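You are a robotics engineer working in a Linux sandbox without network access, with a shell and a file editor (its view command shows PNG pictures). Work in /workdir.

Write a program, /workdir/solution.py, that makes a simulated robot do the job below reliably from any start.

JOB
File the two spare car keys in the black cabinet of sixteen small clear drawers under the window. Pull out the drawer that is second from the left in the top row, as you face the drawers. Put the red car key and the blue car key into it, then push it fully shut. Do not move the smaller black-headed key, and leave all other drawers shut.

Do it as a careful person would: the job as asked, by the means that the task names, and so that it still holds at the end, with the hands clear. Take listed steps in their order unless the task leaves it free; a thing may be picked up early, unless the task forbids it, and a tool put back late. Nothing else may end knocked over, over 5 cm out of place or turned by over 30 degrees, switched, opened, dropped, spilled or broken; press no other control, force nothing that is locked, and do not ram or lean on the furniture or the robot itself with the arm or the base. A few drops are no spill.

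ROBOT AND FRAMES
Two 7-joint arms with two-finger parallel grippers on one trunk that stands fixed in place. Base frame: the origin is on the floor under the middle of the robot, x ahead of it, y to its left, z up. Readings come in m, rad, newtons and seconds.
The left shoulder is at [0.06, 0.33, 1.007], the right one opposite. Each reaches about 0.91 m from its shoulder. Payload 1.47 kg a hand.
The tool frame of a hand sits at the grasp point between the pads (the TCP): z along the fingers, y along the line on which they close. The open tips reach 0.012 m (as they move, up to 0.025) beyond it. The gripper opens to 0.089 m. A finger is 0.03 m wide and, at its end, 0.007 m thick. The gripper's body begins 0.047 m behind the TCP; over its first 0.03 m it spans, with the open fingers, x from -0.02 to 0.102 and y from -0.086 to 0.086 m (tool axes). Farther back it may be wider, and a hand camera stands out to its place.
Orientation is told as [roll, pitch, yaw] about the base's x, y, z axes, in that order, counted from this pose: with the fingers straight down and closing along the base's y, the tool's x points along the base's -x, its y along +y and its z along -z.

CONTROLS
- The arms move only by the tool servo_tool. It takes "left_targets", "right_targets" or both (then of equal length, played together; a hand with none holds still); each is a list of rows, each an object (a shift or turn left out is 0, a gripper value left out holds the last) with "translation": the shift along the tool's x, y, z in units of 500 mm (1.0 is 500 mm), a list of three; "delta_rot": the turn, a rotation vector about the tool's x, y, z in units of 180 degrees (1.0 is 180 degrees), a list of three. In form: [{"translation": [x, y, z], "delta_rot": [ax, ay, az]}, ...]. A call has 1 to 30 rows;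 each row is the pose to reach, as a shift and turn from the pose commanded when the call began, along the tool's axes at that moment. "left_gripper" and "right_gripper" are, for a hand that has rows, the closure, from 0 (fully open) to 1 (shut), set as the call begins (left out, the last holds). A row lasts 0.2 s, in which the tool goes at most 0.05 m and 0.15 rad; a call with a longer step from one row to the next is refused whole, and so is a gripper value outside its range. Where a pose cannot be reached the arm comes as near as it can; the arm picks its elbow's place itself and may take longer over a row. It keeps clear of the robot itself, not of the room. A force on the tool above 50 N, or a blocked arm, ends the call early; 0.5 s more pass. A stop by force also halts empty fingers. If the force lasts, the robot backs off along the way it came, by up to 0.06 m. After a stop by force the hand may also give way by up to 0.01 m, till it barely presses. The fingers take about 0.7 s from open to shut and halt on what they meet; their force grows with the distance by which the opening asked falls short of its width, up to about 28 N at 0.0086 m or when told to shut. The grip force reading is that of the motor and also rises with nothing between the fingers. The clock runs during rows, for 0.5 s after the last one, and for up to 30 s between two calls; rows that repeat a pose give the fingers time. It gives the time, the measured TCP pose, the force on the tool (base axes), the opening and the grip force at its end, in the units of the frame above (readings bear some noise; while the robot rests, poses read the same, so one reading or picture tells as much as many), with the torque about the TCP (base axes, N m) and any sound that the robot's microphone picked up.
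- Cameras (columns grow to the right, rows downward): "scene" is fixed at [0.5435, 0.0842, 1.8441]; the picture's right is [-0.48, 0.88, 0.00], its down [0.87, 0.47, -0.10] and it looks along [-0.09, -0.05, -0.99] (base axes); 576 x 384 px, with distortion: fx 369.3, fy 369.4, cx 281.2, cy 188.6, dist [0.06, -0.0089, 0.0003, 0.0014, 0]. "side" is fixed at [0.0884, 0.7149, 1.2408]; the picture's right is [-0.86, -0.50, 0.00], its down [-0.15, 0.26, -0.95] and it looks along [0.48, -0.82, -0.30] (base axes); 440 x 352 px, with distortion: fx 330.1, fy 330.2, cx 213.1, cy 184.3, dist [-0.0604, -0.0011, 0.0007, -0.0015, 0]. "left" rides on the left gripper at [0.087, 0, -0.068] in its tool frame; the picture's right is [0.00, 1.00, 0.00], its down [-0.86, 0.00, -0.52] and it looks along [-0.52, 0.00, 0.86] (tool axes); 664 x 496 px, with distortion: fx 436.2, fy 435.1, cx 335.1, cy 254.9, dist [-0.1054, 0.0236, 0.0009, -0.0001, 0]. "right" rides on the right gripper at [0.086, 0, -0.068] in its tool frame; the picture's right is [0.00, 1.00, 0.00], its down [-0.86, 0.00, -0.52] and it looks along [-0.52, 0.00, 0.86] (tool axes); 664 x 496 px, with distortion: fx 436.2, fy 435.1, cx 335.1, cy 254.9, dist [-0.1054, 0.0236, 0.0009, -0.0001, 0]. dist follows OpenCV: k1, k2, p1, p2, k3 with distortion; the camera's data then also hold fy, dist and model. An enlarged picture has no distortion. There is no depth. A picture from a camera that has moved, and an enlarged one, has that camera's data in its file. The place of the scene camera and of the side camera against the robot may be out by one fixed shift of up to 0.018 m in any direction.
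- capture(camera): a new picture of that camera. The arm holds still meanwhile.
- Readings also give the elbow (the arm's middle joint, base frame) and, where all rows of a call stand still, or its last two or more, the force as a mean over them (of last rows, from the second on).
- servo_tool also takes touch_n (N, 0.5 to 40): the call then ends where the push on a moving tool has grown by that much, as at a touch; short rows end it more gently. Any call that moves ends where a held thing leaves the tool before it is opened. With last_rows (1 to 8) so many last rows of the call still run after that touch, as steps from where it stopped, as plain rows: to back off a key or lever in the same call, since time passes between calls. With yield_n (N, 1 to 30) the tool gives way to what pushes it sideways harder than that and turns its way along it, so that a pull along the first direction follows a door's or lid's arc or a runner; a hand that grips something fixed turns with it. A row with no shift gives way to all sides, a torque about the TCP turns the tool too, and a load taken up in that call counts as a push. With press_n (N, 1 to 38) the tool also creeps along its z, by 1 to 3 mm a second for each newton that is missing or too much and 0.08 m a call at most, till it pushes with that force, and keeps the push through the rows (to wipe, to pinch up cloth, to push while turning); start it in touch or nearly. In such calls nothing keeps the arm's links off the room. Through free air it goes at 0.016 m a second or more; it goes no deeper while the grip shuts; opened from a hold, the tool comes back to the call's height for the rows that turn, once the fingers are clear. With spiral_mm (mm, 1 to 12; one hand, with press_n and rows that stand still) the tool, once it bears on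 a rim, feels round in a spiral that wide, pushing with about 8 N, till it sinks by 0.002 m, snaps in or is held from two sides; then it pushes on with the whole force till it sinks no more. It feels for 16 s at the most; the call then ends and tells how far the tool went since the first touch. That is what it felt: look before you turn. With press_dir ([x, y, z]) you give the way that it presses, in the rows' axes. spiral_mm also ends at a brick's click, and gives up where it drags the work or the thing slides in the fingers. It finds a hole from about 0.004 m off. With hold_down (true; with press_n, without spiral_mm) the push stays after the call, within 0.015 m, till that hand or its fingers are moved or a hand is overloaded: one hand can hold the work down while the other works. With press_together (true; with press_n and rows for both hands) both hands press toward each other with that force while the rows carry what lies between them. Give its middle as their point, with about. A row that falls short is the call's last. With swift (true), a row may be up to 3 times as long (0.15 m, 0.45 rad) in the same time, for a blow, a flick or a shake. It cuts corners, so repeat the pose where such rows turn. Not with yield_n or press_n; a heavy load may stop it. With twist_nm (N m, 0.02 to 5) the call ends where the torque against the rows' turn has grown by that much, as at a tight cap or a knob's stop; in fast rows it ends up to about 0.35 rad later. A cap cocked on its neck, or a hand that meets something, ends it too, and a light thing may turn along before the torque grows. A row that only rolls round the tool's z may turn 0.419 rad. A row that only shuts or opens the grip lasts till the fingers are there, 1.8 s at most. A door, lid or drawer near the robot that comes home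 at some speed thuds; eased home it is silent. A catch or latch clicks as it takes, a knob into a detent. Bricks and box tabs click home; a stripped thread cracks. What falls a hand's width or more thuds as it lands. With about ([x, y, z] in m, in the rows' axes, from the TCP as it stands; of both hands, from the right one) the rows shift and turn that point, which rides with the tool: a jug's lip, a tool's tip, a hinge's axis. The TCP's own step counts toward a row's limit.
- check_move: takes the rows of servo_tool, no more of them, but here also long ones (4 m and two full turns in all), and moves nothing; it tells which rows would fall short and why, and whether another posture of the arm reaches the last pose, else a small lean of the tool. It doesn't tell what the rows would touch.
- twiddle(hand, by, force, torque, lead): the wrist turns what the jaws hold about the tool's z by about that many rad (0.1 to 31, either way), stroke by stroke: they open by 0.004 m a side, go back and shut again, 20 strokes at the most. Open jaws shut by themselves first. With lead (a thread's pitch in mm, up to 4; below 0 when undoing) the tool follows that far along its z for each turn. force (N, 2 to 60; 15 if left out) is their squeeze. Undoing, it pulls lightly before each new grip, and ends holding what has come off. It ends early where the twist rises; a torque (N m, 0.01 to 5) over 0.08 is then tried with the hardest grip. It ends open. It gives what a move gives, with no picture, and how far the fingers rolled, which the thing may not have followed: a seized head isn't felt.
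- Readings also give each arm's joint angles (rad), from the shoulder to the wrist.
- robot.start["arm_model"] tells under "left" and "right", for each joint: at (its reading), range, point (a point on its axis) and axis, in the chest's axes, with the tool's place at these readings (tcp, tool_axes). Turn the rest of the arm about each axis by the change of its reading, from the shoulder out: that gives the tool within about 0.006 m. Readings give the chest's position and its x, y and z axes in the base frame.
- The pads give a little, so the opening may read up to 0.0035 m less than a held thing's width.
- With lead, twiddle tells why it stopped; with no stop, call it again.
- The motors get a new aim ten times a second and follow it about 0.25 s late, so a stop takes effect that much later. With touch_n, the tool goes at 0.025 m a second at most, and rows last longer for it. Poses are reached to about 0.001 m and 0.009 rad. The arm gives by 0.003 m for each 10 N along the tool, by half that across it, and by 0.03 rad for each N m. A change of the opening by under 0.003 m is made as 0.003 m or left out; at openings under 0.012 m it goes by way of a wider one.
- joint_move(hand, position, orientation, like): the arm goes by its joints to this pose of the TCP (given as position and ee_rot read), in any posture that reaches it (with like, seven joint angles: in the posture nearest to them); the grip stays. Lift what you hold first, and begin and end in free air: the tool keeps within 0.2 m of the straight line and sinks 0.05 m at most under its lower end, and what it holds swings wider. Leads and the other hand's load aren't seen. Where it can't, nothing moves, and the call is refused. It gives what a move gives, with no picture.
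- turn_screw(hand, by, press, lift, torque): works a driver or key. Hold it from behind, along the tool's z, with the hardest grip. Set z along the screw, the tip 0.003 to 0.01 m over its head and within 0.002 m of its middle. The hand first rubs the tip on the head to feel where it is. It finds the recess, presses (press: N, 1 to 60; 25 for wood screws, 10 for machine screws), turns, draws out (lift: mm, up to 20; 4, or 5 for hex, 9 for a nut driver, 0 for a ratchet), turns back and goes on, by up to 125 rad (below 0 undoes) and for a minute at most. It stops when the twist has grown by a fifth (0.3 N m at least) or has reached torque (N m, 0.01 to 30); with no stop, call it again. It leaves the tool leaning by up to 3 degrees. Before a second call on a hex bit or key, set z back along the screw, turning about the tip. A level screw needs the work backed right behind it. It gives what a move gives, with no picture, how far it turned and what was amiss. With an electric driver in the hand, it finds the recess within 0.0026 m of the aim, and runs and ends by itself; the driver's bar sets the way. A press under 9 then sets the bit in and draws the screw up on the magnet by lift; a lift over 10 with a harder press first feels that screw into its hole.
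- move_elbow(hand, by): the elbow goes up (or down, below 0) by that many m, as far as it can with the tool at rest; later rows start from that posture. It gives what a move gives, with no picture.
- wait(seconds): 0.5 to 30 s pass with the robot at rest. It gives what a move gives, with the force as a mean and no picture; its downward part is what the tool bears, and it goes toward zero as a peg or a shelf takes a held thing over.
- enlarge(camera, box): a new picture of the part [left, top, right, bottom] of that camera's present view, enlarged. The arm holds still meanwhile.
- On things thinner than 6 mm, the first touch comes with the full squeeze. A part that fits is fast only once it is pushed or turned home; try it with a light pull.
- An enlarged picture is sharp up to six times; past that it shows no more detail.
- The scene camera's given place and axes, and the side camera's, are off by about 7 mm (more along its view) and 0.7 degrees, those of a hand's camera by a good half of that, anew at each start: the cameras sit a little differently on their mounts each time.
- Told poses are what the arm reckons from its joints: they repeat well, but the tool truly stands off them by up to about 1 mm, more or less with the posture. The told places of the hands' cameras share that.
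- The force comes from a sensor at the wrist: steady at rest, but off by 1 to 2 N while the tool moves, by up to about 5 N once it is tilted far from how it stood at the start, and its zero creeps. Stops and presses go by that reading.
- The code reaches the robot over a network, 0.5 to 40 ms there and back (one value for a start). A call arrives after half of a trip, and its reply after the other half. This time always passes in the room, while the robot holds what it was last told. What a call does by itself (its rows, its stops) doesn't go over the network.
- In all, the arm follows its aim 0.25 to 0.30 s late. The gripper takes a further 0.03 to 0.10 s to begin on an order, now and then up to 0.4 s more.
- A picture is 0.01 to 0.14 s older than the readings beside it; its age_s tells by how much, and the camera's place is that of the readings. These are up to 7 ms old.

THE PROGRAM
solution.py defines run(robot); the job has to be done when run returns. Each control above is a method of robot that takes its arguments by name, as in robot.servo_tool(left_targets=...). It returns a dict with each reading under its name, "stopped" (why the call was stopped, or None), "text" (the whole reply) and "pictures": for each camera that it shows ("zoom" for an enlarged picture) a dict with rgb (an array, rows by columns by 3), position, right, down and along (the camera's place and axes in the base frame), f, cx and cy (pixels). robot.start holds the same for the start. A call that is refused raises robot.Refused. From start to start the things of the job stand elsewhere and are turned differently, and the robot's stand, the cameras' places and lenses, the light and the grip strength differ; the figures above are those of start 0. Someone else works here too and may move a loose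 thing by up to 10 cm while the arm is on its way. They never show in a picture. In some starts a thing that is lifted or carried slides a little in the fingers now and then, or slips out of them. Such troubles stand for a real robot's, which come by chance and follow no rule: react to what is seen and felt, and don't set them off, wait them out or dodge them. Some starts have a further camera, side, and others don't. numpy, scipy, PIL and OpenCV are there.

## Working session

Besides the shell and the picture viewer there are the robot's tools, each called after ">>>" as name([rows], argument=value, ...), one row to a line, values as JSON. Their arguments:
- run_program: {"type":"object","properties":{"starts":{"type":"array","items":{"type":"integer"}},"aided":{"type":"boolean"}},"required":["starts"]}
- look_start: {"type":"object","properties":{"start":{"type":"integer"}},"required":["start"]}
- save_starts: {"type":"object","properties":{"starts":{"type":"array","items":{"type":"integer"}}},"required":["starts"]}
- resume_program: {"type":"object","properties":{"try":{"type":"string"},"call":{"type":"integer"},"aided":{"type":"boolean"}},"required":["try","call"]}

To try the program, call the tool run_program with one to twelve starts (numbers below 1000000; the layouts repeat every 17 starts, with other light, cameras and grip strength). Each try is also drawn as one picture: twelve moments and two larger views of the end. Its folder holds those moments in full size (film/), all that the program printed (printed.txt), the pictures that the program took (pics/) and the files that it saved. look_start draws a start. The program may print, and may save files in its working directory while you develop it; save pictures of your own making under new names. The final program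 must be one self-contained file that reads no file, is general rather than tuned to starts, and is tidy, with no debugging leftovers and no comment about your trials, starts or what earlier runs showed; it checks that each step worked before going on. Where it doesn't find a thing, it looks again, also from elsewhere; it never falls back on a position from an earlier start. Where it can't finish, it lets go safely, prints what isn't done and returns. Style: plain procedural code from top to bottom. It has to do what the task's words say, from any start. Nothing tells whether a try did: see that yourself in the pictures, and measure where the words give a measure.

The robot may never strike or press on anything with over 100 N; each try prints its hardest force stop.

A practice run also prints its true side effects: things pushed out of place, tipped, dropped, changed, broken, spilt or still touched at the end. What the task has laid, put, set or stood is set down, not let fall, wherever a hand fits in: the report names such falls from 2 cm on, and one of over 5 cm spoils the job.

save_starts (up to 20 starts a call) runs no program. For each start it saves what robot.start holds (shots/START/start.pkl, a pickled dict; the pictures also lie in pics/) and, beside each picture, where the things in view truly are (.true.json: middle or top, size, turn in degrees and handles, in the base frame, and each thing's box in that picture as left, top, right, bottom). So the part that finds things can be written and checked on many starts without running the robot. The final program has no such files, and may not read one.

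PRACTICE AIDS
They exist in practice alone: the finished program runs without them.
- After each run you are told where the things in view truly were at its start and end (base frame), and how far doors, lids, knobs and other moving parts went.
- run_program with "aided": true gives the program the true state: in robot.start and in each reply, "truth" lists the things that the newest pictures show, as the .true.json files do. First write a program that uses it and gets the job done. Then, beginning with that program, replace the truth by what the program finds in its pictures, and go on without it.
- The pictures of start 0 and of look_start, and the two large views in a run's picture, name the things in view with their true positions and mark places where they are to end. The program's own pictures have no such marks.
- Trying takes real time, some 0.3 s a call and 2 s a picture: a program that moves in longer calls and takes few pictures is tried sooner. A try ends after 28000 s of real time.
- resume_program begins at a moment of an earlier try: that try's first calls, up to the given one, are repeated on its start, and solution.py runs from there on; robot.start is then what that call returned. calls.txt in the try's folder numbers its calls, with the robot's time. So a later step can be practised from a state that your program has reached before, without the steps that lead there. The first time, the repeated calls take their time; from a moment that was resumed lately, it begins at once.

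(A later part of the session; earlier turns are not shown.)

View /tmp/black.png

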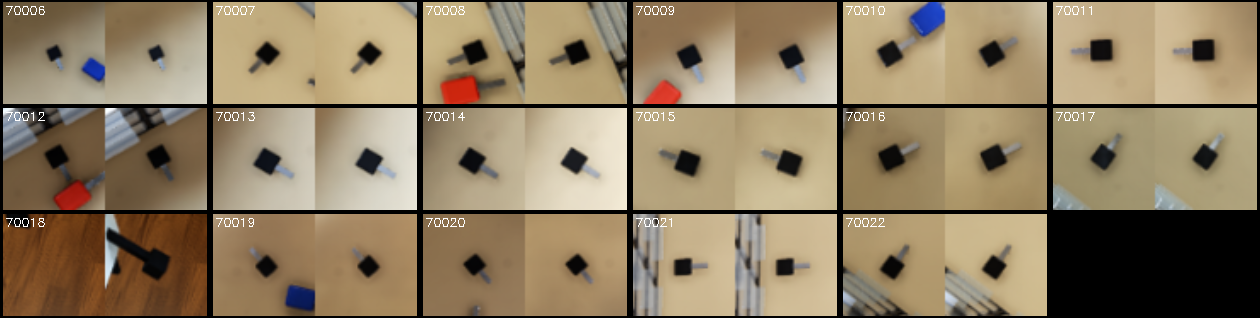

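View /workdir/runs/016_start70009/film.png

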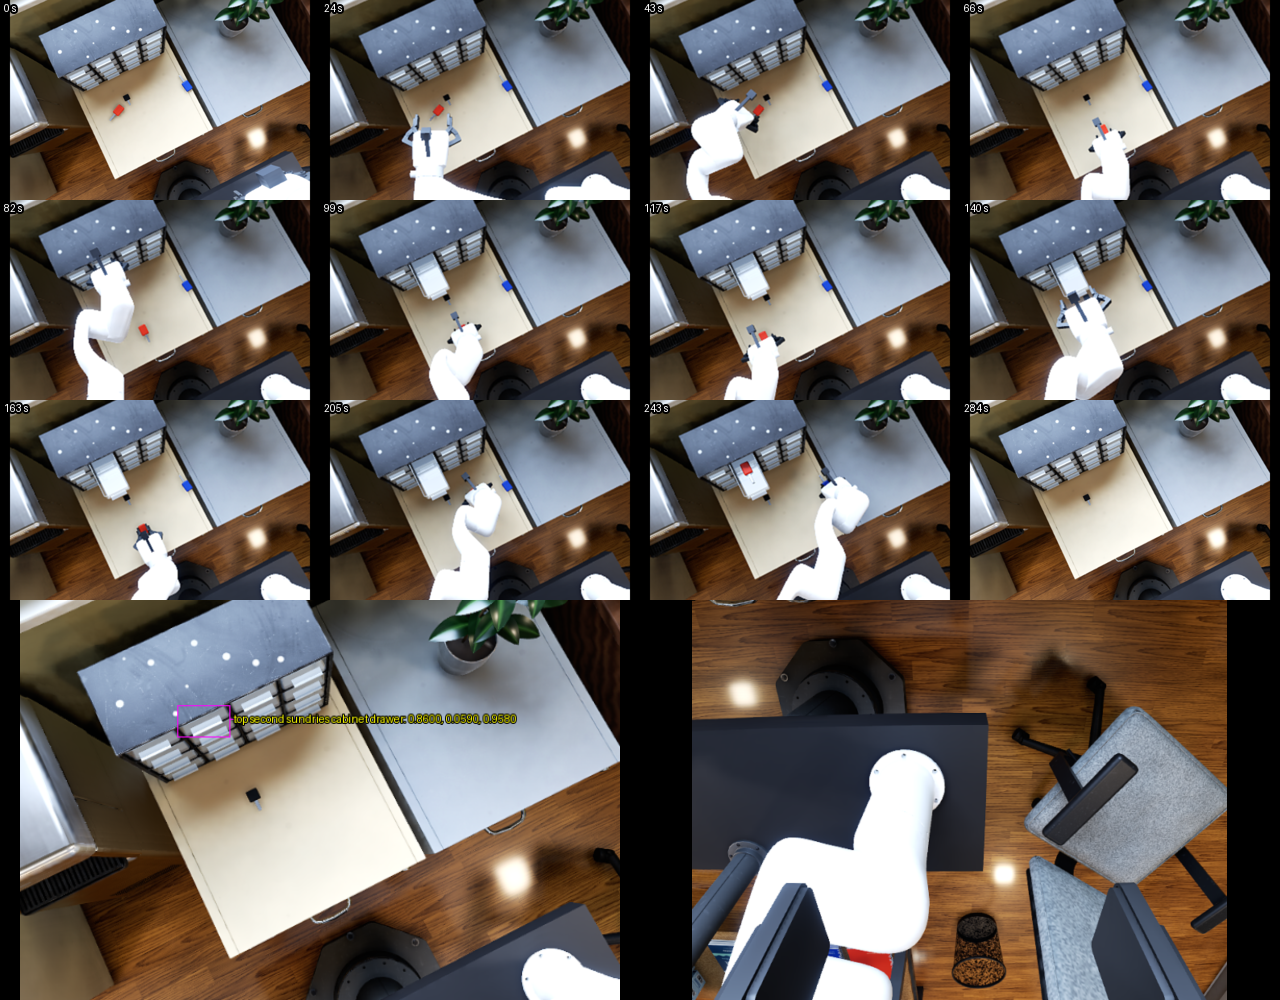

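```bash
cd /workdir; python3 -c "
import cv2,glob,numpy as np
F=sorted(glob.glob('runs/017_start70018/film/*.png')); cv2.imwrite('/tmp/p.png',np.hstack([cv2.imread(F[0]),cv2.imread(F[-1])]))"; grep -c "lost its hold" runs/01[67]_*/printed.txt | grep -v ":0"; cmp solution.py dev/final_candidate.py && echo same
```

```text
runs/016_start70009/printed.txt:3
runs/016_start70014/printed.txt:1
runs/017_start70022/printed.txt:1
same
```

View /tmp/p.png

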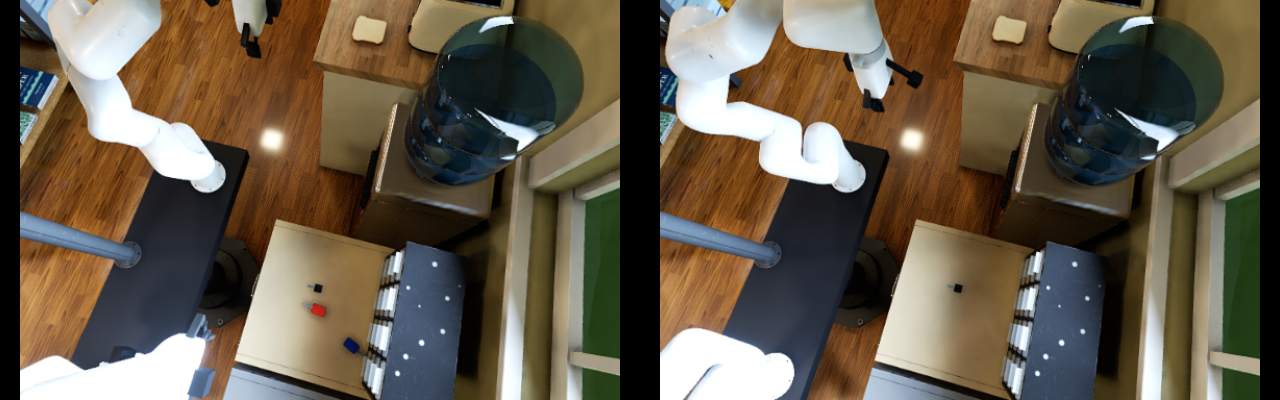

